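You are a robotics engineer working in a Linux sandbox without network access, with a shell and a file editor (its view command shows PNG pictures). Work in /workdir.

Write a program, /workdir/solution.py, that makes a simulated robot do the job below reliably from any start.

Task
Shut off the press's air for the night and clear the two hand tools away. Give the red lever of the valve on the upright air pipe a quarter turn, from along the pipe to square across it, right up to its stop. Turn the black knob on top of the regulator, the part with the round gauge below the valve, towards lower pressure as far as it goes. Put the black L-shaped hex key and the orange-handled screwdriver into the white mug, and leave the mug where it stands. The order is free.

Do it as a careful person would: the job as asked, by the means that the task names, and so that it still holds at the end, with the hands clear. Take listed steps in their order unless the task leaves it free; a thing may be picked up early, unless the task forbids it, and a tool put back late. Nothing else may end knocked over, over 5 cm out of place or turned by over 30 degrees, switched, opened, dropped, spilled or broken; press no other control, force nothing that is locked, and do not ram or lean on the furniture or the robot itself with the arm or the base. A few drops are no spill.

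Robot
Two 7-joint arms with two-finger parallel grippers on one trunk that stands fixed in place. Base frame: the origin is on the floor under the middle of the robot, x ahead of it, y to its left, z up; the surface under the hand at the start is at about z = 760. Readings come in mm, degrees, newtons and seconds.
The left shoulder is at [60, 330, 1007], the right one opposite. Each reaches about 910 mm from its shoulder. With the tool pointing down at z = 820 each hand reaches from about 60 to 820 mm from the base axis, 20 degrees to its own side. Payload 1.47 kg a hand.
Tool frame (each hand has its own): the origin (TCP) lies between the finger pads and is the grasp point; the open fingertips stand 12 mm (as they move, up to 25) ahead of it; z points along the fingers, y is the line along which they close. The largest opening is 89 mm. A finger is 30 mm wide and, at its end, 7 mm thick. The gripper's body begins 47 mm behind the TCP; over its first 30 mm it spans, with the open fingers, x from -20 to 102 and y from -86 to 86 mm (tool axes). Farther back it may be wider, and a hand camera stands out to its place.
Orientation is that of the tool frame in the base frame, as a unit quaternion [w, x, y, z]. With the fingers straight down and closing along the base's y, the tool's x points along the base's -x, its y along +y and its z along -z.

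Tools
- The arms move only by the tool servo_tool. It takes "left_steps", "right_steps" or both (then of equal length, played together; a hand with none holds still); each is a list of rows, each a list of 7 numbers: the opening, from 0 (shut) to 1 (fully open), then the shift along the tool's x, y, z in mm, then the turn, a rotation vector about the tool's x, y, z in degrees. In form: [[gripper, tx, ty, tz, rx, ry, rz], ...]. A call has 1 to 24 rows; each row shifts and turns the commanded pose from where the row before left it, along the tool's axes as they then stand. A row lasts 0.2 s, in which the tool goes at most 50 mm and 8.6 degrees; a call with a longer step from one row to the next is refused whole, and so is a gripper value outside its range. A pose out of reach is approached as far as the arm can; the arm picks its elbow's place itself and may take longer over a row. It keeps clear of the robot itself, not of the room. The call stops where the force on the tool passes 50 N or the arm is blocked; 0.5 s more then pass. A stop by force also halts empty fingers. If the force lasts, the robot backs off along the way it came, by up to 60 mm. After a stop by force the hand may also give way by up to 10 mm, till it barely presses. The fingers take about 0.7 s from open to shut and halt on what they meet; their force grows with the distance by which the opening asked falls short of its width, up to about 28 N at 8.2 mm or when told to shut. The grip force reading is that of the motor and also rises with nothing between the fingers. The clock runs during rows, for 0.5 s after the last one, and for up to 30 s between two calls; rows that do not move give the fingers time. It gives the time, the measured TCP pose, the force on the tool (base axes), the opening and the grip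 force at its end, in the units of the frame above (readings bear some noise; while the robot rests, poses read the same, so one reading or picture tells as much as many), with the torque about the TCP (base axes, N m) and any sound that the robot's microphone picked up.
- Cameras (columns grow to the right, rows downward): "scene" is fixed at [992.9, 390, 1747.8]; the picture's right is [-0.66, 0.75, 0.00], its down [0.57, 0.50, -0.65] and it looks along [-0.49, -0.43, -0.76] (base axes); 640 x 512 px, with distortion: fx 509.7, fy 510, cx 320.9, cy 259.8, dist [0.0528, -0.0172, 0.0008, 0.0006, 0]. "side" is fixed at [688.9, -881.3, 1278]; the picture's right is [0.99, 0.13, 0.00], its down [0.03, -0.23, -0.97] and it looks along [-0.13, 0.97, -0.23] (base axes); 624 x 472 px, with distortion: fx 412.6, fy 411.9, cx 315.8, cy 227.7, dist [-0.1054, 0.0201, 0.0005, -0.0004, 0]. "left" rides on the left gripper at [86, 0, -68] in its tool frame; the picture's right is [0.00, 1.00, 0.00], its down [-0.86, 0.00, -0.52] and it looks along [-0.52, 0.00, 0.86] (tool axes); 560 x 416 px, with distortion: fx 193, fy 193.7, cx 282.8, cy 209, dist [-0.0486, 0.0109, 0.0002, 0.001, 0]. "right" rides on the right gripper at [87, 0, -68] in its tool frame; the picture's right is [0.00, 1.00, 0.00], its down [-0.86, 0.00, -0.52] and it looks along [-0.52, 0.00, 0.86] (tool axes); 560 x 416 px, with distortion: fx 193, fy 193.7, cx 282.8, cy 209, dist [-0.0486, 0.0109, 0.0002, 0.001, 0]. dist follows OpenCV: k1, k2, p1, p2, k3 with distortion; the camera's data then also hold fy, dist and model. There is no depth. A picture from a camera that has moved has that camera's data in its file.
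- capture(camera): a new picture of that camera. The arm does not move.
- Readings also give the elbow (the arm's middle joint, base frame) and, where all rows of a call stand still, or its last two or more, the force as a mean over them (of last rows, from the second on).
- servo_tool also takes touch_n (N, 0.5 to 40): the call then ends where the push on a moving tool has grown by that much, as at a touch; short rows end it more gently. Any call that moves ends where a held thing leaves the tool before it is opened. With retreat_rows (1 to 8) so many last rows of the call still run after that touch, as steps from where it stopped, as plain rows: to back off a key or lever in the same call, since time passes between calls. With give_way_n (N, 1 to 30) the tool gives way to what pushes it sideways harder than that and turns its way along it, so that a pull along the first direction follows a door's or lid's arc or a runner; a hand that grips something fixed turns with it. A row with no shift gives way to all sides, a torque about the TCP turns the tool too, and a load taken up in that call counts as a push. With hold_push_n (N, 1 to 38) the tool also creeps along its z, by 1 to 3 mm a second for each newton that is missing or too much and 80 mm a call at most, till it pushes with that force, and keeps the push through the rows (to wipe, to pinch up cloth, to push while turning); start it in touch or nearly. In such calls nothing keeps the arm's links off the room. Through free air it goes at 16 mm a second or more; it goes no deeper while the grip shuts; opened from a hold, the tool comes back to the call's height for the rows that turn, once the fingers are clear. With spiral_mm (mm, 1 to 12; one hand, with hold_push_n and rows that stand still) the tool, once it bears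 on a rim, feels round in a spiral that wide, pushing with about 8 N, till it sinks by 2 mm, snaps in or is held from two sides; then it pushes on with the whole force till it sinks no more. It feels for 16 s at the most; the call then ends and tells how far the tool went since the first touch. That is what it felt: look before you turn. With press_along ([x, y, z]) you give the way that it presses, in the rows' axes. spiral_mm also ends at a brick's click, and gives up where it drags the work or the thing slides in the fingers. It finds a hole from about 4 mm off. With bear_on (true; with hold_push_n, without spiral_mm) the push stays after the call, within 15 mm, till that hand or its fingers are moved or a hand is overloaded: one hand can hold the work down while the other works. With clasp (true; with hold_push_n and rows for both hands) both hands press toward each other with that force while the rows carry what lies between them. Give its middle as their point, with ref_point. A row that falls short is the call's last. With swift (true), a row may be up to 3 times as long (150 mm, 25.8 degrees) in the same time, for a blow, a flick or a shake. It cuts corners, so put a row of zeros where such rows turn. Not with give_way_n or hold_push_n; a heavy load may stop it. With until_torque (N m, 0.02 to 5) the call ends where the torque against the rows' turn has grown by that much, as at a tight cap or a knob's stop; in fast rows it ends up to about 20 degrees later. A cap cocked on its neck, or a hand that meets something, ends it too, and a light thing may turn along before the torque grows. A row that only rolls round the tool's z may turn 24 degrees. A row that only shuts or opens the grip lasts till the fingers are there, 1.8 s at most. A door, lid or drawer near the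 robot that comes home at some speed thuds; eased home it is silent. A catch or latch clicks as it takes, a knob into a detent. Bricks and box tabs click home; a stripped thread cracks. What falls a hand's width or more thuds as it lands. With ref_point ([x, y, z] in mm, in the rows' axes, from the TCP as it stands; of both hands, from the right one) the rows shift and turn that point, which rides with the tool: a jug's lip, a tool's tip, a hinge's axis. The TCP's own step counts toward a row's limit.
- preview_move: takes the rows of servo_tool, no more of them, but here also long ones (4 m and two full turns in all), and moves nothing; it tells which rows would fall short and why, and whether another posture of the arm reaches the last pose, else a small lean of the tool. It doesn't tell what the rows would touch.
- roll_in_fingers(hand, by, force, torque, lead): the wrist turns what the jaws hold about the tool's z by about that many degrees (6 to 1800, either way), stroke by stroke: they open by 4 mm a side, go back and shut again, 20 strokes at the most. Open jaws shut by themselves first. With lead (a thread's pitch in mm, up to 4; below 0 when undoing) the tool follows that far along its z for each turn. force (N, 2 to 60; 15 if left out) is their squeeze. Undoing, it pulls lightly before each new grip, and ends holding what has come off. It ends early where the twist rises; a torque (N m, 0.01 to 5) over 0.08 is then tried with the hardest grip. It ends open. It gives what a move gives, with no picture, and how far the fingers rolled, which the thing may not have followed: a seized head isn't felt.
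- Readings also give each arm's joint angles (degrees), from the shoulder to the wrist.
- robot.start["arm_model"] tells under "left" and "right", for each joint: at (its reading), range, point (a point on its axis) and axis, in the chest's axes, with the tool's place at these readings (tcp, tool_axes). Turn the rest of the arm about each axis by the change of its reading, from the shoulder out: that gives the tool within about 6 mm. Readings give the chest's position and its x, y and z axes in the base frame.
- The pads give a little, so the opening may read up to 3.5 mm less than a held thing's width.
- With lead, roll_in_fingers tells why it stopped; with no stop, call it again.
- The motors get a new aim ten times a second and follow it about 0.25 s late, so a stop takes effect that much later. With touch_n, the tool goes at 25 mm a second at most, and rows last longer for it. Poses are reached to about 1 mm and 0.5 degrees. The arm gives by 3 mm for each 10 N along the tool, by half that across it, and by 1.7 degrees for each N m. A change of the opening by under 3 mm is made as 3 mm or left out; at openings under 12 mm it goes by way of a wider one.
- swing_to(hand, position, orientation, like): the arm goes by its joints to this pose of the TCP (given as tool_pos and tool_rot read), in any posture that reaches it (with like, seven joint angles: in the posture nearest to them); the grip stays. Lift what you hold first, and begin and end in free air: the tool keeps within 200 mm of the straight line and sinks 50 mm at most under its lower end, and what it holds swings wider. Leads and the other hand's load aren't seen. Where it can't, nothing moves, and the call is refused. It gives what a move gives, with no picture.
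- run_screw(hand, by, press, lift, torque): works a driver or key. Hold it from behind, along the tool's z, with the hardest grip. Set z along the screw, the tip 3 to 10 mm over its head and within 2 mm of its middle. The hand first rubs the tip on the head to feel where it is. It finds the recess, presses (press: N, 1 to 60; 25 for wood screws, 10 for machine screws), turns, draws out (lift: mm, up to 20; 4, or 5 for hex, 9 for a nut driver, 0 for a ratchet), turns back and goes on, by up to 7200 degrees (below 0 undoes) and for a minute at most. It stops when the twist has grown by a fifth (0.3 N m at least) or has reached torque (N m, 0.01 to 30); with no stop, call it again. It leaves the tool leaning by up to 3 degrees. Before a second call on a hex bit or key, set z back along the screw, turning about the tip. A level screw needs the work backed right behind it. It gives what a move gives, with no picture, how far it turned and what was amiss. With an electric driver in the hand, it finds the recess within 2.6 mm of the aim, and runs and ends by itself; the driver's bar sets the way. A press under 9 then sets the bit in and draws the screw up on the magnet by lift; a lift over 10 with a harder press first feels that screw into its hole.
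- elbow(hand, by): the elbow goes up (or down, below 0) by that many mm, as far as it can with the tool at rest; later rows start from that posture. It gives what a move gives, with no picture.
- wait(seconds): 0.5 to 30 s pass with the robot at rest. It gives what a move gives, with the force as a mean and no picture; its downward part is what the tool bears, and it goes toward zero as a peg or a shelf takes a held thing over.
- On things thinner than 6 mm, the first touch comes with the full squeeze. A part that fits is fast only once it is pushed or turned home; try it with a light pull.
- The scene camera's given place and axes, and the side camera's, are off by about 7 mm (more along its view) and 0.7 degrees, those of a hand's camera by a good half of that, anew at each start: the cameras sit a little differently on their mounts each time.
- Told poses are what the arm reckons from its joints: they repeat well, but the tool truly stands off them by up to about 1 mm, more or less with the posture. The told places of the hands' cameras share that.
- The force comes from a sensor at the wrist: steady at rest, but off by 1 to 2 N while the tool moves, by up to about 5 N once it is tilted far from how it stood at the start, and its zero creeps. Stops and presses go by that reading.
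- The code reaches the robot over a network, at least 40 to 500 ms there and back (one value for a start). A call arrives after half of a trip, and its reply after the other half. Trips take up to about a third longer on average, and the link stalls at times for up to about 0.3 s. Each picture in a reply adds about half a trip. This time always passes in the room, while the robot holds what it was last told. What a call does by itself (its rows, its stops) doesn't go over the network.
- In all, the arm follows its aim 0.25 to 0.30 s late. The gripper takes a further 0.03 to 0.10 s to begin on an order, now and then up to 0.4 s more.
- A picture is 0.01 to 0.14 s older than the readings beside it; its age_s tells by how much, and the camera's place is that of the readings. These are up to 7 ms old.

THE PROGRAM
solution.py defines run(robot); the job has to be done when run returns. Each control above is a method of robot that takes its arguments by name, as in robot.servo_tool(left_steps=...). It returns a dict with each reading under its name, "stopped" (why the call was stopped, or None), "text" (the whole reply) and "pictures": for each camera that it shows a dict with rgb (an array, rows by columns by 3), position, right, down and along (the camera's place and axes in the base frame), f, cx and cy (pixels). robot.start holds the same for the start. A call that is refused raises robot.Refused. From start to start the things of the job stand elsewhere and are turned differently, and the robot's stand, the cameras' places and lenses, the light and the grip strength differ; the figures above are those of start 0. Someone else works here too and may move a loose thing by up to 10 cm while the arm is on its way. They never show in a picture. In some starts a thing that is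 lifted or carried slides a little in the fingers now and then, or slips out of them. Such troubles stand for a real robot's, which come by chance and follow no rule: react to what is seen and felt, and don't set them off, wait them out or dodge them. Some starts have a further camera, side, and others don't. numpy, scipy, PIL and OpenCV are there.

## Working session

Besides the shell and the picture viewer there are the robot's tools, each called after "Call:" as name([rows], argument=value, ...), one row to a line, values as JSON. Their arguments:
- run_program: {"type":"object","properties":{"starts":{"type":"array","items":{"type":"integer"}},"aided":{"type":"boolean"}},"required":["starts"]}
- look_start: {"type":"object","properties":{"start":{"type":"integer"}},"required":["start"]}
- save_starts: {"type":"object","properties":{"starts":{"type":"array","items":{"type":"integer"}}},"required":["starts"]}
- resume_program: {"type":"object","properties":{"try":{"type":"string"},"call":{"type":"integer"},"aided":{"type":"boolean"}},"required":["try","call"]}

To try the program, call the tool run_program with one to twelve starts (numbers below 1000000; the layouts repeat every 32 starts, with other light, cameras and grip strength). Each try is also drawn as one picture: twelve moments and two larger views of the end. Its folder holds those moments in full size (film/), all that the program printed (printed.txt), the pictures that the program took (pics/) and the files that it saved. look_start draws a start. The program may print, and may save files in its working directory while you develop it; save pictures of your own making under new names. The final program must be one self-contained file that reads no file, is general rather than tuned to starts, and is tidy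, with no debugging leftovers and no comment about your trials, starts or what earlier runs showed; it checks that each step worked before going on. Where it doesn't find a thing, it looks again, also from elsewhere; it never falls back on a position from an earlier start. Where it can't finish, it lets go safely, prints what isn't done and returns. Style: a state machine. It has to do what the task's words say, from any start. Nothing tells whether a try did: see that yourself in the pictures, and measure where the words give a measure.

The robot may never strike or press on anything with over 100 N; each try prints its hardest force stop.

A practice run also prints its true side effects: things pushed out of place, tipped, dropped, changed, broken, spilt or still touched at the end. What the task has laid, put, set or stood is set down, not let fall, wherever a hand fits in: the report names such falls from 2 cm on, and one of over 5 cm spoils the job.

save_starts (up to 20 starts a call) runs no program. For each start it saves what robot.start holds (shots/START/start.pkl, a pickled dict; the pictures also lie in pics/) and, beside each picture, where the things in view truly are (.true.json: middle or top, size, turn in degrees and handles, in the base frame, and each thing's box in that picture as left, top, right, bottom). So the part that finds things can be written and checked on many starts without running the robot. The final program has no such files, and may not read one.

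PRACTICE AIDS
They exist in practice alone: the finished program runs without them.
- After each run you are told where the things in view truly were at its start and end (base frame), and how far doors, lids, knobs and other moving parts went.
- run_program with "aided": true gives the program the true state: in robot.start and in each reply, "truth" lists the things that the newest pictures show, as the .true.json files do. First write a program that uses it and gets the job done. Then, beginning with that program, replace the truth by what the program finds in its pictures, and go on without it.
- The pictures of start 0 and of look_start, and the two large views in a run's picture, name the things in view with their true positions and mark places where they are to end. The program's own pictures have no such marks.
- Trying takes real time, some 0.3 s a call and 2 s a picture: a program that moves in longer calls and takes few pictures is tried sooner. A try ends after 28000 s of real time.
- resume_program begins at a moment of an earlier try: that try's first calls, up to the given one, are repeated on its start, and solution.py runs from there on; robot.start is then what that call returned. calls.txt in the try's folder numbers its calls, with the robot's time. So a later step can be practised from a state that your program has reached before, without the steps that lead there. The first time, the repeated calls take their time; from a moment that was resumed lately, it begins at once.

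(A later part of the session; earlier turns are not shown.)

```bash
cd /workdir && cat src/a_head.py src/b_arm.py src/c_world.py
```

```text
"""Shut off the press's air and put the hex key and the screwdriver into the mug.

Lengths are in mm and angles in degrees, in the base frame unless said otherwise.
A pose is a pair (point, rotation matrix).
"""
import itertools
from collections import Counter
from dataclasses import dataclass, field, replace

import cv2
import numpy as np
from scipy import ndimage, optimize
from scipy.spatial.transform import Rotation

X, Y, Z = np.eye(3)
HANDS = ("left", "right")
BENCH = 760.0            # height of the bench top
WIDEST = 89.0            # largest opening of the fingers

# The air fitting, in its own frame: origin on the floor under the pipe, x from the
# lever towards the pipe, y away from the regulator.
PIVOT = np.array([-29.0, 0.0, 1125.0])
SLEEVE = (32.0, 101.0)   # the lever's red sleeve, from the pivot
SLEEVE_HALF = (4.0, 9.0)
KNOB = np.array([0.0, -95.0, 956.0])
KNOB_RADIUS, KNOB_HEIGHT = 16.5, 30.0
DIAL = np.array([-42.0, -95.0, 931.0])
DIAL_RADIUS = 21.5
NEEDLE_AT_ZERO = 134.0   # from straight up, towards y
BENCH_FRONT, BENCH_SIDE = -635.0, 153.0

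MUG_INNER, MUG_OUTER = 36.0, 39.5
MUG_FLOOR, MUG_RIM = BENCH + 8, BENCH + 95


class Setback(Exception):
    """A step did not work out; the state machine decides what to try next."""


# ---------------------------------------------------------------- geometry

def unit(v):
    v = np.asarray(v, float)
    return v / np.maximum(np.linalg.norm(v, axis=-1, keepdims=True), 1e-12)


def turn(axis, degrees):
    return Rotation.from_rotvec(unit(axis) * np.radians(degrees)).as_matrix()


def heading(degrees):
    angle = np.radians(degrees)
    return np.stack([np.cos(angle), np.sin(angle), np.zeros_like(angle)], -1)


def bearing(v):
    return np.degrees(np.arctan2(v[1], v[0]))


def span(a, b):
    """The distance between points, seen from above."""
    return np.linalg.norm(a[..., :2] - b[..., :2], axis=-1)


def wrap(degrees):
    return (degrees + 180) % 360 - 180


def axes(z, x):
    """The rotation with this z axis, and its x axis as near to x as can be."""
    z = unit(z)
    x = unit(x - z * (x @ z))
    return np.column_stack([x, np.cross(z, x), z])


def aimed(yaw, pitch):
    """The tool pointing towards yaw and down by pitch, with its camera on top."""
    return turn(Z, yaw) @ turn(Y, pitch) @ axes(X, Z)


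def rotvec(R):
    return Rotation.from_matrix(R).as_rotvec()


def into(pose, points):
    return (np.asarray(points, float) - pose[0]) @ pose[1]


def out_of(pose, points):
    return np.asarray(points, float) @ pose[1].T + pose[0]


def shifted(pose, by):
    return pose[0] + by, pose[1]


def backed(pose, by):
    return shifted(pose, -by * pose[1][:, 2])


def chain(first, last, count):
    return np.linspace(np.array(first, float), np.array(last, float), count)


# ---------------------------------------------------------------- the robot's shape

# Balls that wrap the left arm stretched upward: link, place from the shoulder, radius.
LINK_BALLS = np.array([
    (1, 0, -78, 0, 52), (1, 0, -78, 55, 50), (1, 0, -75, 110, 52), (1, 0, -35, 130, 50),
    (1, 0, 0, 150, 48), (1, 0, 0, 195, 48), (2, 0, 0, 230, 47), (2, 25, -15, 270, 50),
    (2, 52, -28, 293, 52), (3, 52, 30, 293, 48), (3, 52, 70, 293, 47), (3, 15, 65, 340, 47),
    (3, -25, 45, 375, 47), (3, -25, 0, 385, 50), (3, -25, 0, 430, 47), (4, -25, 0, 475, 47),
    (4, -25, 25, 515, 38), (4, -25, 55, 555, 33), (4, -25, 65, 595, 32), (4, -25, 55, 635, 42),
    (5, -25, -15, 635, 47), (5, -25, 20, 635, 45), (5, -65, -10, 640, 50), (5, -101, 0, 620, 42),
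    (5, -101, 0, 665, 45), (5, -101, 0, 705, 40)], float)
UPPER_ARM = int(np.sum(LINK_BALLS[:, 0] <= 2))
PALM_BALLS = np.array(
    [(x, y, -53, 8) for x in (-15, 15) for y in (-42, -21, 0, 21, 42)]
    + [(0, y, -69, 25) for y in (-28, 0, 28)]
    + [(0, y, -97, 31) for y in (-22, 22)] + [(0, y, -126, 37) for y in (-14, 14)]
    + [(0, 0, -155, 40), (-42, 0, -99, 28), (58, 0, -105, 14), (90, 0, -80, 25)], float)
CAMERA_AT = np.array([86.5, 0.0, -68.0])
CAMERA_TILT = 31.2


def tip_reach(width):
    """How far the fingertips stand ahead of the TCP; they swing on a parallel linkage."""
    return np.sqrt(55.0 ** 2 - (width / 2 - 9) ** 2) - 30.0


def finger_balls(width):
    tip, inner = tip_reach(width), width / 2
    one = [(x, inner + 3.5, tip - 3.5, 3.5) for x in (-11.5, 0, 11.5)]
    one += [(x, inner + 6, tip - back, 6) for x in (-9, 9) for back in (14, 24, 34)]
    one += [(x, inner + 10, tip - 46, 11) for x in (-4, 4)]
    one += chain((0, inner + 20, tip - 48, 8), (0, 47 + 0.35 * width, -40 - 0.3 * width, 8), 3).tolist()
    one = np.array(one)
    return np.vstack([one, one * (1, -1, 1, 1)])


def tip_corners(width):
    return np.array([(x, y, tip_reach(width)) for x in (-15, 15) for y in (-width / 2 - 7, width / 2 + 7)])


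class Arm:
    """Kinematics of one arm, for many postures at once."""

    def __init__(self, start, hand):
        model = start["arm_model"][hand]
        chest = (np.array(start["chest position"]), np.array(start["chest axes"]).T)
        self.limits = np.array(model["range"], float)
        self.mirror = 1.0 if hand == "left" else -1.0
        self._describe(out_of(chest, model["point"]), unit(model["axis"]) @ chest[1].T,
                       out_of(chest, model["tcp"]), chest[1] @ np.array(model["tool_axes"]).T)
        tcp, R, points, lines, _ = self.forward(-np.array([model["at"]]))
        self._describe(points[0], lines[0], tcp[0], Rotation.from_matrix(R[0]).as_matrix())
        self.shoulder = self.points[0]
        self.link_points = self.shoulder + LINK_BALLS[:, 1:4] * (1, self.mirror, 1)
        self.parked = np.array([-35.0, -25.0, 0.0, 80.0, 0.0, 122.0, 0.0])

    def _describe(self, points, lines, tcp, R):
        self.points, self.lines, self.tcp, self.tool = points, lines, tcp, R
        self.skew = np.array([np.cross(np.eye(3), line) for line in lines])

    def forward(self, q):
        """The tool's pose, each joint's place and axis, and each link's displacement."""
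        sin, cos = np.sin(np.radians(q))[..., None, None], np.cos(np.radians(q))[..., None, None]
        R, t = np.broadcast_to(np.eye(3), (len(q), 3, 3)), np.zeros((len(q), 3))
        points, lines, links = [], [], []
        for i, (point, line, skew) in enumerate(zip(self.points, self.lines, self.skew)):
            points.append(R @ point + t)
            lines.append(R @ line)
            R = R @ (np.eye(3) + sin[:, i] * skew + (1 - cos[:, i]) * (skew @ skew))
            t = points[-1] - R @ point
            links.append((t, R))
        return R @ self.tcp + t, R @ self.tool, np.stack(points, 1), np.stack(lines, 1), links

    def pose(self, q):
        tcp, R = self.forward(np.array([q], float))[:2]
        return tcp[0], R[0]

    def settle(self, q, points, turns, rounds, damping):
        """Least joint motion towards the poses, as the servo does it; also what is still missing."""
        for left in range(rounds, -1, -1):
            tcp, R, places, lines, _ = self.forward(q)
            E = turns @ R.transpose(0, 2, 1)
            sine = np.stack([E[:, 2, 1] - E[:, 1, 2], E[:, 0, 2] - E[:, 2, 0], E[:, 1, 0] - E[:, 0, 1]], 1) / 2
            angle = np.arctan2(np.linalg.norm(sine, axis=1), (np.trace(E, axis1=1, axis2=2) - 1) / 2)
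            error = np.hstack([(points - tcp) / 200, unit(sine) * angle[:, None]])
            if not left:
                return q, 200 * np.linalg.norm(error, axis=1)
            Jt = np.concatenate([np.cross(lines, tcp[:, None] - places) / 200, lines], 2)
            J = Jt.transpose(0, 2, 1)
            step = (Jt @ np.linalg.solve(J @ Jt + damping * np.eye(6), error[..., None]))[..., 0]
            step *= np.minimum(1, 0.5 / (np.abs(step).max(1, keepdims=True) + 1e-9))
            q = np.clip(q + np.degrees(step), self.limits[:, 0], self.limits[:, 1])

    def reaches(self, points, turns):
        """Whether the wrist can be near enough to the shoulder for these poses."""
        offset = points - 247 * turns[..., 2] - self.shoulder
        along = (offset * turns[..., 2]).sum(-1)
        return np.hypot(along, np.sqrt((offset ** 2).sum(-1) - along ** 2) - 76) < 650

    def easy(self, q):
        """Whether the postures keep away from the joints' ends and from the stretched elbow."""
        low = np.maximum(self.limits[:, 0] + 14, (-161, -100, -161, 27, -161, -80, -161))
        high = np.minimum(self.limits[:, 1] - 14, (161, 100, 161, 158, 161, 150, 161))
        return np.all((q >= low) & (q <= high), axis=-1)

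    def guesses(self, points, rng):
        """Random elbow-up postures that face the points."""
        count = len(points)
        offset = points - self.shoulder
        swivel = rng.normal(0, 30, count)
        facing = -self.mirror * np.degrees(np.arctan2(offset[:, 1], offset[:, 0]))
        return np.column_stack([facing - swivel, rng.uniform(5, 55, count), swivel, rng.uniform(60, 110, count),
                                rng.uniform(-130, 130, count), rng.uniform(-40, 90, count),
                                rng.uniform(-130, 130, count)])

    def balls(self, q, in_tool):
        """Centres of the balls of the links, followed by those that ride with the tool."""
        tcp, R, _, _, links = self.forward(q)
        centres = [links[int(k)][1] @ point + links[int(k)][0] for k, point in zip(LINK_BALLS[:, 0], self.link_points)]
        return np.concatenate([np.stack(centres, 1), in_tool @ R.transpose(0, 2, 1) + tcp[:, None]], 1)

    def apart(self, a, b):
        """The farthest that any part from the elbow on lies from itself in two postures."""
        centres = self.balls(np.array([a, b], float), PALM_BALLS[:, :3])[:, UPPER_ARM:]
        return np.linalg.norm(centres[0] - centres[1], axis=1).max()


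# ---------------------------------------------------------------- things and obstacles

@dataclass
class HandTool:
    """A tool's shape in its own frame; x runs towards the end that goes into the mug first."""
    name: str
    balls: np.ndarray        # centre and radius of balls that wrap it
    height: float            # of its origin over the bench as it lies
    droop: float             # of its x axis as it lies
    foot: np.ndarray         # middle of the end that goes in first
    thickness: float         # where it is held
    opening: float           # of the fingers before they take it
    release: float           # of the fingers to let it go
    tip_clearance: float     # of the fingers over the bench as they take it


KEY = HandTool("hex key", np.vstack([chain((-45, 0, 0, 2.8), (45, 0, 0, 2.8), 13),
                                     chain((45, 8, 0, 2.8), (45, 31, 0, 2.8), 4)]),
               2.5, 0.0, np.array([47.5, 8.0, 0.0]), 5.0, 24.0, 13.0, 0.0)
DRIVER = HandTool("screwdriver", np.vstack([chain((86, 0, 0, 17), (53, 0, 0, 16.5), 4),
                                            chain((38, 0, 0, 15), (9, 0, 0, 12), 3),
                                            chain((-8, 0, 0, 3), (-99, 0, 0, 3), 10)]),
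                  11.0, -4.2, np.array([102.0, 0.0, 0.0]), 25.0, 44.0, 42.0, 1.5)
SHAFT = replace(DRIVER, thickness=6.0, opening=24.0, release=24.0, tip_clearance=0.0)
RAISED_KEY = replace(KEY, opening=20.0, tip_clearance=3.0)
TOOLS = {tool.name: tool for tool in (KEY, DRIVER)}
PROPPED = 6.0                        # the least slope of a key that the fingers can reach round
KEY_BEND, KEY_PROP = 45.0, -8.0      # along the key: its short arm, and where it is laid on the screwdriver's shaft


def lying(tool, x, y, yaw, flipped=False):
    return np.array([x, y, BENCH + tool.height]), turn(Z, yaw) @ turn(Y, tool.droop) @ turn(X, 180 * flipped)


def tilted(key, degrees):
    """The key with its long arm raised about the short one."""
    bend, R = out_of(key, KEY_BEND * X), turn(np.cross(Z, key[1][:, 0]), degrees) @ key[1]
    return bend - KEY_BEND * R[:, 0], R


def crossing(key, driver):
    """How far along the key and along the screwdriver their axes cross, seen from above."""
    lines = np.column_stack([key[1][:2, 0], -driver[1][:2, 0]])
    return np.linalg.lstsq(lines, (driver[0] - key[0])[:2], rcond=None)[0]


def propped_slope(driver, along_key, along_driver):
    """The slope of a key whose long arm lies on the screwdriver's shaft."""
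    rise = out_of(driver, along_driver * X)[2] + 5.5 - BENCH - KEY.height
    return np.degrees(np.arcsin(rise / (KEY_BEND - along_key)))


def load_of(tool, pose):
    return np.column_stack([out_of(pose, tool.balls[:, :3]), tool.balls[:, 3]])


def slope(key):
    return np.degrees(np.arcsin(-key[1][2, 0]))


def standing(x, y, yaw):
    return np.array([x, y, 0.0]), turn(Z, yaw)


def box(pose, low, high):
    middle, half = (np.array(high) + low) / 2, (np.array(high) - low) / 2

    def distance(points):
        over = np.abs(into(pose, points) - middle) - half
        return np.linalg.norm(np.maximum(over, 0), axis=-1) + np.minimum(over.max(-1), 0)
    return distance


def tube(centre, outer, bottom, top, inner=None):
    inner = -outer if inner is None else inner

    def distance(points):
        radius = np.hypot(points[..., 0] - centre[0], points[..., 1] - centre[1])
        aside = np.maximum(radius - outer, inner - radius)
        beyond = np.maximum(points[..., 2] - top, bottom - points[..., 2])
        return np.hypot(np.maximum(aside, 0), np.maximum(beyond, 0)) + np.minimum(np.maximum(aside, beyond), 0)
    return distance


def heap(centres, radii):
    def distance(points):
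        square = (points ** 2).sum(-1)[..., None] - 2 * points @ centres.T + (centres ** 2).sum(-1)
        return (np.sqrt(np.maximum(square, 0)) - radii).min(-1)
    return distance


def lever_pose(fitting, angle):
    """The lever's frame: origin at the pivot, z along the lever."""
    return out_of(fitting, PIVOT), fitting[1] @ turn(-X, angle)


def fixed_equipment(fitting):
    """The air fitting and the equipment that it serves, by name."""
    def at(x, y):
        return out_of(fitting, (x, y, 0))
    bends = [(0, -125, 933), (-5, -175, 922), (-12, -200, 880), (-22, -220, 835), (-32, -250, 810), (-35, -300, 805)]
    hose = np.vstack([chain(a, b, 5) for a, b in zip(bends, bends[1:])])
    return [("pipe", tube(at(0, 0), 12.5, 920, 3000)),
            ("pipe", tube(at(0, 0), 20, 1088, 1160)),
            ("pipe", box(fitting, (-13, -75, 920), (13, 0, 946))),
            ("stand", box(fitting, (-33, -33, BENCH), (33, 33, BENCH + 7))),
            ("stand", box(fitting, (10, -20, BENCH), (24, 20, 1055))),
            ("stand", box(fitting, (-18, -21, 975), (24, 21, 995))),
            ("regulator", box(fitting, (-44, -118, 908), (23, -72, KNOB[2]))),
            ("regulator", tube(at(*KNOB[:2]), 18, 835, 910)),
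            ("knob", tube(at(*KNOB[:2]), KNOB_RADIUS, KNOB[2], KNOB[2] + KNOB_HEIGHT)),
            ("hose", heap(out_of(fitting, hose), 6.0)),
            ("press", box(fitting, (-72, -1400, 798), (15, -299, 836))),
            ("press", box(fitting, (-85, -1400, BENCH), (60, -375, 836))),
            ("press", box(fitting, (-65, -1400, BENCH), (15, -465, 885))),
            ("rods", box(fitting, (-245, -1100, BENCH), (-70, -376, 800))),
            ("rods", box(fitting, (-372, -1100, BENCH), (-245, -432, 800)))]


@dataclass
class World:
    """What has been seen so far."""
    fitting: tuple = None
    lever: float = 0.0
    mug: tuple = None                                # x towards its handle
    on_bench: dict = field(default_factory=dict)     # a tool's name: its pose
    in_mug: dict = field(default_factory=dict)       # a tool's name: where its foot and its top are from the mug's axis

    def obstacles(self):
        robot = standing(0, 0, 0)
        found = [("bench", lambda points: points[..., 2] - BENCH),
                 ("robot", tube((-30, 0), 55, 0, 1600)),
                 ("robot", box(robot, (-130, -170, 1470), (70, 170, 1700))),
                 ("robot", tube((60, 330), 62, 0, 1060)), ("robot", tube((60, -330), 62, 0, 1060))]
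        if self.fitting is None:
            found.append(("unseen", lambda points: 640 - points[..., 0]))
        else:
            found += fixed_equipment(self.fitting)
            found.append(("lever", box(lever_pose(self.fitting, self.lever), (-4, -9, -12), (4, 9, SLEEVE[1]))))
        if self.mug is None:
            found.append(("unseen", lambda points: points[..., 2] - MUG_RIM - 30))
        else:
            found.append(("mug", tube(self.mug[0], MUG_OUTER, BENCH, MUG_RIM, MUG_INNER)))
            found.append(("mug", box(self.mug, (MUG_OUTER, -14, BENCH + 20), (78, 14, MUG_RIM - 8))))
            if DRIVER.name in self.in_mug:
                found.append(("mug", tube(self.mug[0], 85, MUG_RIM, MUG_RIM + 115)))
        for name, pose in self.on_bench.items():
            balls = load_of(TOOLS[name], pose)
            found.append((name, heap(balls[:, :3], balls[:, 3] + 5)))
        return found
```

```bash
cd /workdir && cat src/d_plan.py src/e_ways.py
```

```text
# ---------------------------------------------------------------- planning

@dataclass
class Option:
    """One way to do a piece of work: the tool's poses, joined by straight moves."""
    poses: list
    cost: float = 0.0
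    load: np.ndarray = None      # balls of what is carried, in the tool's frame
    detail: object = None


@dataclass
class Leg:
    """What holds on the way to a pose."""
    width: float                 # of the fingers
    touches: tuple = ()          # what the fingers and their load may touch
    loaded: bool = False
    slack: float = 0.0           # taken off the usual clearances


@dataclass
class Work:
    """Options that share their legs."""
    options: list
    legs: list
    hardest: int = 0             # the pose that is hardest to reach


@dataclass
class Route:
    hand: str
    option: Option
    joints: np.ndarray           # the posture at each pose
    cost: float


class Planner:
    LINK_GAP, PALM_GAP, FINGER_GAP, SWING_GAP = 16.0, 7.0, 3.0, 22.0

    def __init__(self, start, world):
        self.arms = {hand: Arm(start, hand) for hand in HANDS}
        self.world = world
        self.whim = 0.0          # random cost given to each option, so that a failed way is not tried for ever
        self.rng = np.random.default_rng(1)

    def surroundings(self, hand, other_joints):
        other = self.arms[HANDS[hand == "left"]]
        in_tool = np.vstack([PALM_BALLS[-11:], (0, 55, -35, 40), (0, -55, -35, 40), (0, 0, -5, 40)])
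        centres = other.balls(np.array([other_joints], float), in_tool[:, :3])[0]
        radii = np.r_[LINK_BALLS[:, 4], in_tool[:, 3]] + 15
        return self.world.obstacles() + [("other arm", heap(centres, radii))]

    def room(self, hand, q, width, obstacles, touches=(), load=None, gap=None):
        """For each posture, by how much the nearest part keeps more than its clearance."""
        parts = [PALM_BALLS, finger_balls(width), np.zeros((0, 4)) if load is None else load]
        in_tool = np.vstack(parts)
        centres = self.arms[hand].balls(q, in_tool[:, :3])
        gaps = np.repeat([self.LINK_GAP, self.PALM_GAP, self.FINGER_GAP, self.FINGER_GAP],
                         [len(LINK_BALLS)] + [len(part) for part in parts])
        radii = np.r_[LINK_BALLS[:, 4], in_tool[:, 3]] + (gaps if gap is None else gap)
        least = np.full(len(q), np.inf)
        for name, distance in obstacles:
            some = slice(UPPER_ARM if name == "robot" else 0,
                         len(LINK_BALLS) + len(PALM_BALLS) if name in touches else None)
            least = np.minimum(least, (distance(centres[:, some]) - radii[some]).min(1))
        return least

    def trace(self, arm, q, first, last):
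        """The postures that straight moves lead through, and which of the moves can be made."""
        shift = last[0] - first[0]
        spin = rotvec(first[1].transpose(0, 2, 1) @ last[1])
        count = int(np.ceil(max(1, np.linalg.norm(shift, axis=1).max() / 22,
                                np.degrees(np.linalg.norm(spin, axis=1).max()) / 8)))
        postures, fine = [q], np.ones(len(q), bool)
        for part in np.arange(1, count + 1) / count:
            q, missing = arm.settle(q, first[0] + part * shift,
                                    first[1] @ Rotation.from_rotvec(part * spin).as_matrix(), 3, 1e-4)
            fine &= (missing < 1) & arm.easy(q) & (np.abs(q - postures[-1]).max(1) < 28)
            postures.append(q)
        return np.stack(postures, 1), fine

    def routes(self, hand, work, joints, from_here, tries):
        """The options that the arm can follow, cheapest first, with the postures of each leg."""
        arm, count = self.arms[hand], len(work.legs)
        points = np.reshape([[pose[0] for pose in option.poses] for option in work.options], (-1, count, 3))
        turns = np.reshape([[pose[1] for pose in option.poses] for option in work.options], (-1, count, 3, 3))
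        which = np.flatnonzero(arm.reaches(points, turns).all(1))
        if not len(which):
            return
        if from_here:
            q = np.tile(joints, (len(which), 1))
            order = [(k - 1, k) for k in range(count)]
            tcp, R = arm.pose(joints)
            points = np.concatenate([points, np.broadcast_to(tcp, (len(points), 1, 3))], 1)
            turns = np.concatenate([turns, np.broadcast_to(R, (len(points), 1, 3, 3))], 1)
            reached, legs = {-1: q}, {}
        else:
            which = np.repeat(which, tries)
            goal = points[which, work.hardest], turns[which, work.hardest]
            q, _ = arm.settle(arm.guesses(goal[0], self.rng), *goal, 22, 2e-2)
            q, missing = arm.settle(q, *goal, 8, 1e-4)
            fine = (missing < 0.5) & arm.easy(q)
            which, reached, legs = which[fine], {work.hardest: q[fine]}, {}
            order = [(k + 1, k) for k in range(work.hardest - 1, -1, -1)]
            order += [(k - 1, k) for k in range(work.hardest + 1, count)]
        for a, b in order:
            if not len(which):
                return
            leg, fine = self.trace(arm, reached[a], (points[which, a], turns[which, a]),
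                                   (points[which, b], turns[which, b]))
            reached[b], legs[max(a, b)] = leg[:, -1], leg
            which = which[fine]
            reached, legs = ({k: q[fine] for k, q in kept.items()} for kept in (reached, legs))
        if not len(which):
            return
        postures = np.stack([reached[k] for k in range(count)], 1)
        elbow = arm.forward(postures[:, work.hardest])[2][:, 3]
        cost = (np.array([option.cost + self.whim * self.rng.random() for option in work.options])[which]
                + sum(np.abs(np.diff(leg, axis=1)).max(2).sum(1) for leg in legs.values()) / 100
                + np.abs(postures[:, 0] - joints).max(1) / 150
                + np.maximum(0, 1250 - elbow[:, 2]) / 150
                + np.maximum(0, np.abs(postures[..., ::2]).max((1, 2)) - 120) / 30
                + np.maximum(0, 45 - postures[..., 3].min(1)) / 15)
        for i in np.argsort(cost):
            yield Route(hand, work.options[which[i]], postures[i], cost[i]), {k: leg[i] for k, leg in legs.items()}

    def plan(self, hand, work, joints, other_joints, from_here=False, tries=6, patience=1500):
        """The cheapest route that keeps clear of everything, or None."""
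        obstacles = self.surroundings(hand, other_joints)
        best, cleared = None, 0
        for route, paths in itertools.islice(self.routes(hand, work, joints, from_here, tries), patience):
            if best and (route.cost > best.cost or cleared > 12):
                break
            least = np.inf
            if not from_here:
                least = self.room(hand, route.joints[:1], work.legs[0].width, obstacles, gap=self.SWING_GAP)[0]
            for k in sorted(paths, key=lambda k: abs(k - work.hardest)):
                if least < 0:
                    break
                leg = work.legs[k]
                load = route.option.load if leg.loaded else None
                least = min(least, self.room(hand, paths[k], leg.width, obstacles, leg.touches, load).min() + leg.slack)
            if least >= 0:
                cleared += 1
                route.cost += max(0, 8 - least) / 8
                if best is None or route.cost < best.cost:
                    best = route
        return best

    def swing_path(self, hand, first, last, width, other_joints):
        """Postures to swing through from the first to the last, or None."""
        arm, obstacles = self.arms[hand], self.surroundings(hand, other_joints)
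        least = min(0, self.room(hand, np.array([first, last]), width, obstacles, gap=self.SWING_GAP).min()) - 1

        def clear(a, b):
            q = chain(a, b, int(np.abs(b - a).max() / 3) + 2)
            return all(self.room(hand, part, width, obstacles, gap=self.SWING_GAP).min() >= least
                       for part in (q[::6], q))

        if clear(first, last):
            return [last]
        vias = np.vstack([(first + last) / 2 + self.rng.normal(0, 22, (60, 7)),
                          first + self.rng.normal(0, 20, (50, 7)), last + self.rng.normal(0, 20, (50, 7)),
                          arm.parked + self.rng.normal(0, 30, (40, 7))])
        vias = vias[arm.easy(vias) & (self.room(hand, vias, width, obstacles, gap=2 * self.SWING_GAP) > 0)]
        vias = sorted(vias, key=lambda q: np.linalg.norm(q - first) + np.linalg.norm(q - last))
        leaving, arriving = [], []
        for via in vias:
            leaves, arrives = clear(first, via), clear(via, last)
            if leaves and arrives:
                return [via, last]
            leaving += [via] * leaves
            arriving += [via] * arrives
        for a, b in itertools.product(leaving[:12], arriving[:12]):
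            if clear(a, b):
                return [a, b, last]
        return None


# ---------------------------------------------------------------- ways to do the work

SHUT_FINGERS = np.vstack([chain((x, 7 * side, tip_reach(0)), (x, 12 * side, tip_reach(0) - 36), 37)
                          for x in (-15, 15) for side in (-1, 1)])


@dataclass
class Push:
    """How the shut fingers lie against the lever's trailing side; they roll with it and bear on its far end."""
    fitting: tuple
    radius: float
    attitude: np.ndarray     # of the tool at the lever's stop

    def pose(self, angle, gap=0.0):
        """The tool's pose, and how far the fingers reach past the lever's front face."""
        lever = lever_pose(self.fitting, angle)
        R = self.attitude @ turn(Z, 86 - angle)
        edges = SHUT_FINGERS @ R.T @ lever[1]
        x = 11 - edges[:, 0].max()
        beside = edges[np.abs(edges[:, 0] + x) <= SLEEVE_HALF[0] + 0.5]
        if not len(beside):
            beside = edges
        y = -SLEEVE_HALF[1] - gap - beside[:, 1].max()
        tips = edges[::37]
        reach = tips[tips[:, 1] > tips[:, 1].max() - 3, 0].max() + x + SLEEVE_HALF[0]
        return (out_of(lever, (x, y, self.radius - tips[:, 2].mean())), R), reach

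    def angle(self, tcp):
        """How far the lever is turned when the fingers bear on it from there."""
        return min(np.arange(0, 105, 0.5), key=lambda angle: np.linalg.norm(self.pose(angle)[0][0] - tcp))


def lever_work(fitting, angle):
    """Stand off, go in beside the lever, push it round, ease off, come out."""
    options = []
    for yaw, pitch, radius, roll in itertools.product(range(-30, 31, 10), (-12, 0, 12), (90, 76), (0, 90, -90)):
        push = Push(fitting, radius, fitting[1] @ aimed(yaw, pitch) @ turn(Z, roll))
        arc, reaches = zip(*(push.pose(a) for a in np.linspace(angle, 96, 7)))
        if min(reaches) > 9:
            first, last = push.pose(angle, 8)[0], push.pose(90, 8)[0]
            poses = [backed(first, 90), first, *arc[1:], last, backed(last, 90)]
            cost = (15 - min(reaches)) / 4 + (abs(yaw) + abs(pitch)) / 40 + (90 - radius) / 10 + (roll == 0)
            options.append(Option(poses, cost, detail=push))
    return Work(options, [Leg(0)] + [Leg(0, ("lever",), slack=2)] * 9, hardest=2)


KNOB_OPENING = 52.0


def knob_work(fitting):
    """Stand off, then go round the knob from the start of a stroke to its end."""
    centre = out_of(fitting, KNOB + 22.5 * Z)
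    options = []
    for middle, stroke, pitch, ahead in itertools.product(range(-48, 49, 6), (54, 38, 24, 14), (12, 4, 20), (11, 16)):
        grips = [backed((centre, fitting[1] @ aimed(middle + part * stroke, pitch)), ahead) for part in (-0.5, 0, 0.5)]
        cost = 80 / stroke + abs(pitch - 12) / 16 + (ahead - 11) / 5
        options.append(Option([backed(grips[0], 80), *grips], cost, detail=(stroke, ahead)))
    return Work(options, [Leg(KNOB_OPENING)] + [Leg(KNOB_OPENING, ("knob",), slack=2)] * 3, hardest=2)


def pinch(tool, point, along, pitch, roll=0.0, camera_behind=True):
    """The pose for taking a lying bar: the fingers aim at the point and lean along the bar by pitch."""
    along = unit(along * (1, 1, 0))
    R = turn(along, roll) @ turn(np.cross(along, Z), pitch) @ axes(-Z, -along if camera_behind else along)
    lowest = (np.vstack([tip_corners(tool.thickness), tip_corners(tool.opening)]) @ R.T)[:, 2].min()
    height = BENCH + tool.tip_clearance - lowest
    return point + R[:, 2] * (height - point[2]) / R[2, 2], R


def grips(tool, pose):
    """Grips by the end that stays on top in the mug, each with its cost."""
    along = pose[1][:, 0]
    if tool is KEY:
        return [(pinch(KEY, out_of(pose, (-42, 0, 0)), along, 0), 0)]
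    if tool is RAISED_KEY:
        return [(pinch(tool, out_of(pose, (-38 + pitch / 8, 0, 0)), along, pitch, roll, behind),
                 abs(pitch) / 30 + abs(roll) / 15)
                for (pitch, behind), roll in itertools.product(
                    ((0, True), (12, True), (-12, True), (24, False), (34, False)), (0, 12, -12))]
    return [(pinch(DRIVER, out_of(pose, (3 + pitch / 8, 0, 0)), along, pitch, roll, behind),
             abs(pitch) / 12 + abs(roll) / 5)
            for (pitch, behind), roll in itertools.product(
                ((0, True), (10, True), (-10, True), (0, False), (12, False), (22, False)), (0, 6, -6))]


def stances(tool, world):
    """Ways for a tool to stand in the mug: its yaw and lean, its foot's place and a cost.

    The key leans on the far wall and leaves the near half free; the handle goes down where there is most room.
    """
    floor = world.mug[0] + MUG_FLOOR * Z
    spots = np.array([(x, y, 0) for x in range(-18, 19, 2) for y in range(-18, 19, 2)])
    heights = chain((0, 0, 4), (0, 0, MUG_RIM - MUG_FLOOR), 8)
    for yaw, lean in itertools.product(range(0, 360, 20), (13, 19) if tool.name == KEY.name else (3, 9, 15)):
        if tool.name == KEY.name:
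            yield yaw, lean, floor + (17 - lean) * heading(yaw) + 14 * Z, abs(lean - 13) / 12
            continue
        axis = spots[:, None] + heights + heights[:, 2:] * np.tan(np.radians(lean)) * heading(yaw)
        room = MUG_INNER - np.linalg.norm(axis[..., :2], axis=2).max(1)
        for foot, top in world.in_mug.values():
            room = np.minimum(room, heap(chain(foot, top, 20), 2.5)(axis).min(1) + 2)
        for gap in (4, 12):
            yield yaw, lean, floor + spots[room.argmax()] + gap * Z, max(0, 27 - room.max()) / 3 + gap / 12


def placings(tool, held, stands):
    """The poses over the mug, in it and drawn back for a tool held at this pose in the hand, with their cost."""
    foot = out_of(held, tool.foot)
    upright = axes(-held[1][:, 0], Z).T
    for yaw, lean, spot, cost in stands:
        tip = turn(Z, yaw) @ turn(Y, lean)
        R = tip @ upright
        inside = (spot - R @ foot, R)
        way_in, way_out = (tip[:, 2], -R[:, 2]) if tool is DRIVER else (Z, unit(Z - R[:, 2]))
        yield [shifted(inside, (MUG_RIM + 24 - spot[2]) * way_in), inside, shifted(inside, 85 * way_out)], cost


def in_hand(grip, pose):
    return into(grip, pose[0]), grip[1].T @ pose[1]


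def taking_legs(tool):
    on_bench = (tool.name, "bench") + (DRIVER.name,) * (tool is RAISED_KEY)
    return [Leg(tool.opening), Leg(tool.opening, on_bench, slack=2), Leg(tool.thickness, on_bench, True, 2)]


def pick_work(tool, pose, world):
    """Stand off, take the tool, lift it, and stand it in the mug."""
    options, stands = [], list(stances(tool, world))
    for grip, cost in grips(tool, pose):
        held = in_hand(grip, pose)
        taking = [backed(grip, 80), grip, shifted(grip, 120 * Z)]
        options += [Option(taking + poses, cost + more, load_of(tool, held))
                    for poses, more in placings(tool, held, stands)]
    placing = [Leg(tool.thickness, (tool.name,), True), Leg(tool.thickness, (tool.name,), True, 2),
               Leg(tool.release, (tool.name,), slack=1)]
    return Work(options, taking_legs(tool) + placing, hardest=1)


def pinches(tool, pose, shoulder):
    """Grips that are good enough to slide a tool over the bench: the key anywhere, the screwdriver by its shaft."""
    if tool is KEY:
        part, spots = KEY, [((x, 0, 0), X) for x in (-32, -5, 21)] + [((45, 22, 0), Y)]
        leans = [(pitch, 0, skew) for pitch in (0, 15, 28, 38, 48, 57) for skew in (0, 20, -20)[:1 + 2 * (pitch > 30)]]
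    else:
        part, spots = SHAFT, [((x, 0, 0), X) for x in (-30, -55, -80)]
        leans = [(pitch, roll, 0) for pitch in (0, 15, 28, 38, 48) for roll in (0, 12, -12, 22, -22)]
    for (spot, line), way, (pitch, roll, skew) in itertools.product(spots, (1, -1), leans):
        along = turn(Z, skew) @ pose[1] @ line * way
        if not pitch or along @ (pose[0] - shoulder) > 0:
            ahead = (15 / np.cos(np.radians(pitch)) - 5) * (pitch > 0)
            yield (pinch(part, out_of(pose, spot) + ahead * along, along, pitch, roll, camera_behind=False),
                   pitch / 30 + abs(roll) / 10 + abs(skew) / 20)


def way_clear(tool, world):
    """The shortest slide that takes a tool well clear of the other one without pushing that."""
    own = load_of(tool, world.on_bench[tool.name])
    for name, pose in world.on_bench.items():
        if name == tool.name:
            continue
        balls = load_of(TOOLS[name], pose)
        ways = heading(np.arange(0, 360, 15))[:, None] * np.arange(0, 120, 4)[:, None]
        gaps = (heap(balls[:, :3], balls[:, 3])(ways[:, :, None] + own[:, :3]) - own[:, 3]).min(2)
        gentle = np.minimum.accumulate(gaps, axis=1) >= min(gaps[0, 0], 5) - 1.5
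        lengths = np.where(gentle & (gaps > 12), np.linalg.norm(ways, axis=2), np.inf)
        return ways[np.unravel_index(lengths.argmin(), lengths.shape)]
    return np.zeros(3)


def sliding_legs(tool):
    """The legs for standing off, taking, parting from the other tool and carrying."""
    off, taking, carrying = taking_legs(tool)
    return off, taking, replace(carrying, touches=("bench", *TOOLS)), carrying


def fetch_work(tool, world, shoulder, lift):
    """Stand off, pinch the tool where it can be reached, take it to a handier place at that lift, come away."""
    pose, options = world.on_bench[tool.name], []
    places, clear = list(handy_places(tool, world, shoulder)), way_clear(tool, world)
    for grip, cost in pinches(tool, pose, shoulder):
        held = in_hand(grip, pose)
        for shift, more in places:
            there = shifted(grip, shift)
            poses = [backed(grip, 70), grip, shifted(grip, clear + Z), shifted(grip, clear + lift * Z),
                     shifted(there, lift * Z), there, shifted(backed(there, 50), 40 * Z)]
            options.append(Option(poses, cost + more, load_of(tool, held), shifted(pose, shift)))
    off, taking, parting, carrying = sliding_legs(KEY if tool is KEY else SHAFT)
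    return Work(options, [off, taking, parting, carrying, carrying, carrying, taking], hardest=1)


def handy_places(tool, world, shoulder):
    """Shifts that bring a tool well inside the free part of the bench, each with its cost."""
    point = out_of(world.on_bench[tool.name], (20 if tool is KEY else -20) * X)
    others = [pose[0] for name, pose in world.on_bench.items() if name != tool.name]
    for distance, yaw in itertools.product((110, 180, 260), range(0, 360, 24)):
        place = point + distance * heading(yaw)
        x, y, _ = into(world.fitting, place)
        reach, to_mug = span(place, shoulder), span(place, world.mug[0])
        if -480 < x < -90 and -280 < y < 30 and reach < max(590, span(point, shoulder) - 30):
            astray = max(0, to_mug - 330) + sum(max(0, span(place, there) - 200) for there in others)
            yield (distance * heading(yaw),
                   distance / 300 + max(0, reach - 520) / 40 + max(0, 220 - to_mug) / 30 + astray / 120)


LEANINGS = tuple(itertools.product((-42, -62), (90, -90, 75, -75, 105, -105)))


def leaning_key(driver, along, across, flipped):
    """The key with its short arm on the bench and its long arm on the screwdriver's shaft, there and at that angle."""
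    yaw, rise = bearing(driver[1][:, 0]) + across, propped_slope(driver, KEY_PROP, along)
    middle = out_of(driver, along * X) + ((KEY_BEND - KEY_PROP) * np.cos(np.radians(rise)) - KEY_BEND) * heading(yaw)
    return tilted(lying(KEY, *middle[:2], yaw, flipped), rise)


def propping_grips(key):
    return [pinch(KEY, out_of(key, 21 * X), key[1][:, 0], 0, camera_behind=behind) for behind in (True, False)]


def pinch_work(key):
    """Stand off and pinch the key as for propping it."""
    return Work([Option([backed(grip, 70), grip]) for grip in propping_grips(key)], taking_legs(KEY)[:2], hardest=1)


def prop_work(world, which, lift):
    """Stand off, pinch the key, bring it before the shaft, raise its long arm, lay that on the shaft, come away."""
    pose, options, clear = world.on_bench[KEY.name], [], way_clear(KEY, world)
    leaning = leaning_key(world.on_bench[DRIVER.name], *which, flipped=pose[1][2, 2] < 0)
    along = unit(leaning[1][:, 0] * (1, 1, 0))
    before = shifted(tilted(leaning, -slope(leaning)), (58 * along if lift < 20 else 0) + lift * Z)
    raised = shifted(tilted(leaning, 4), max(lift, 7) * Z)
    for grip in propping_grips(pose):
        hand = in_hand(pose, grip)
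        keys = [shifted(pose, clear + Z), shifted(pose, clear + lift * Z), before,
                shifted(raised, 58 * along * (lift < 20)), raised, shifted(leaning, 2 * Z)]
        poses = [(out_of(key, hand[0]), key[1] @ hand[1]) for key in keys]
        options.append(Option([backed(grip, 70), grip, *poses, backed(poses[-1], 70)],
                              np.linalg.norm(pose[0] - leaning[0]) / 300, load_of(KEY, in_hand(grip, pose)), leaning))
    off, taking, laying, carrying = sliding_legs(KEY)
    return Work(options, [off, taking, laying, carrying, carrying, carrying, laying, laying,
                          replace(laying, width=KEY.release, loaded=False)], hardest=1)


def look_work(target, distances, downs, yaws):
    """Poses from which the hand's camera looks at the target; the first of each list is liked best."""
    options = []
    for (i, distance), (j, down), yaw in itertools.product(enumerate(distances), enumerate(downs), yaws):
        R = aimed(yaw, down - CAMERA_TILT)
        camera = target - distance * aimed(yaw, down)[:, 2]
        options.append(Option([(camera - R @ CAMERA_AT, R)], (i + j) / 2 + abs(yaw - np.mean(yaws)) / 60))
    return Work(options, [Leg(WIDEST)])
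```

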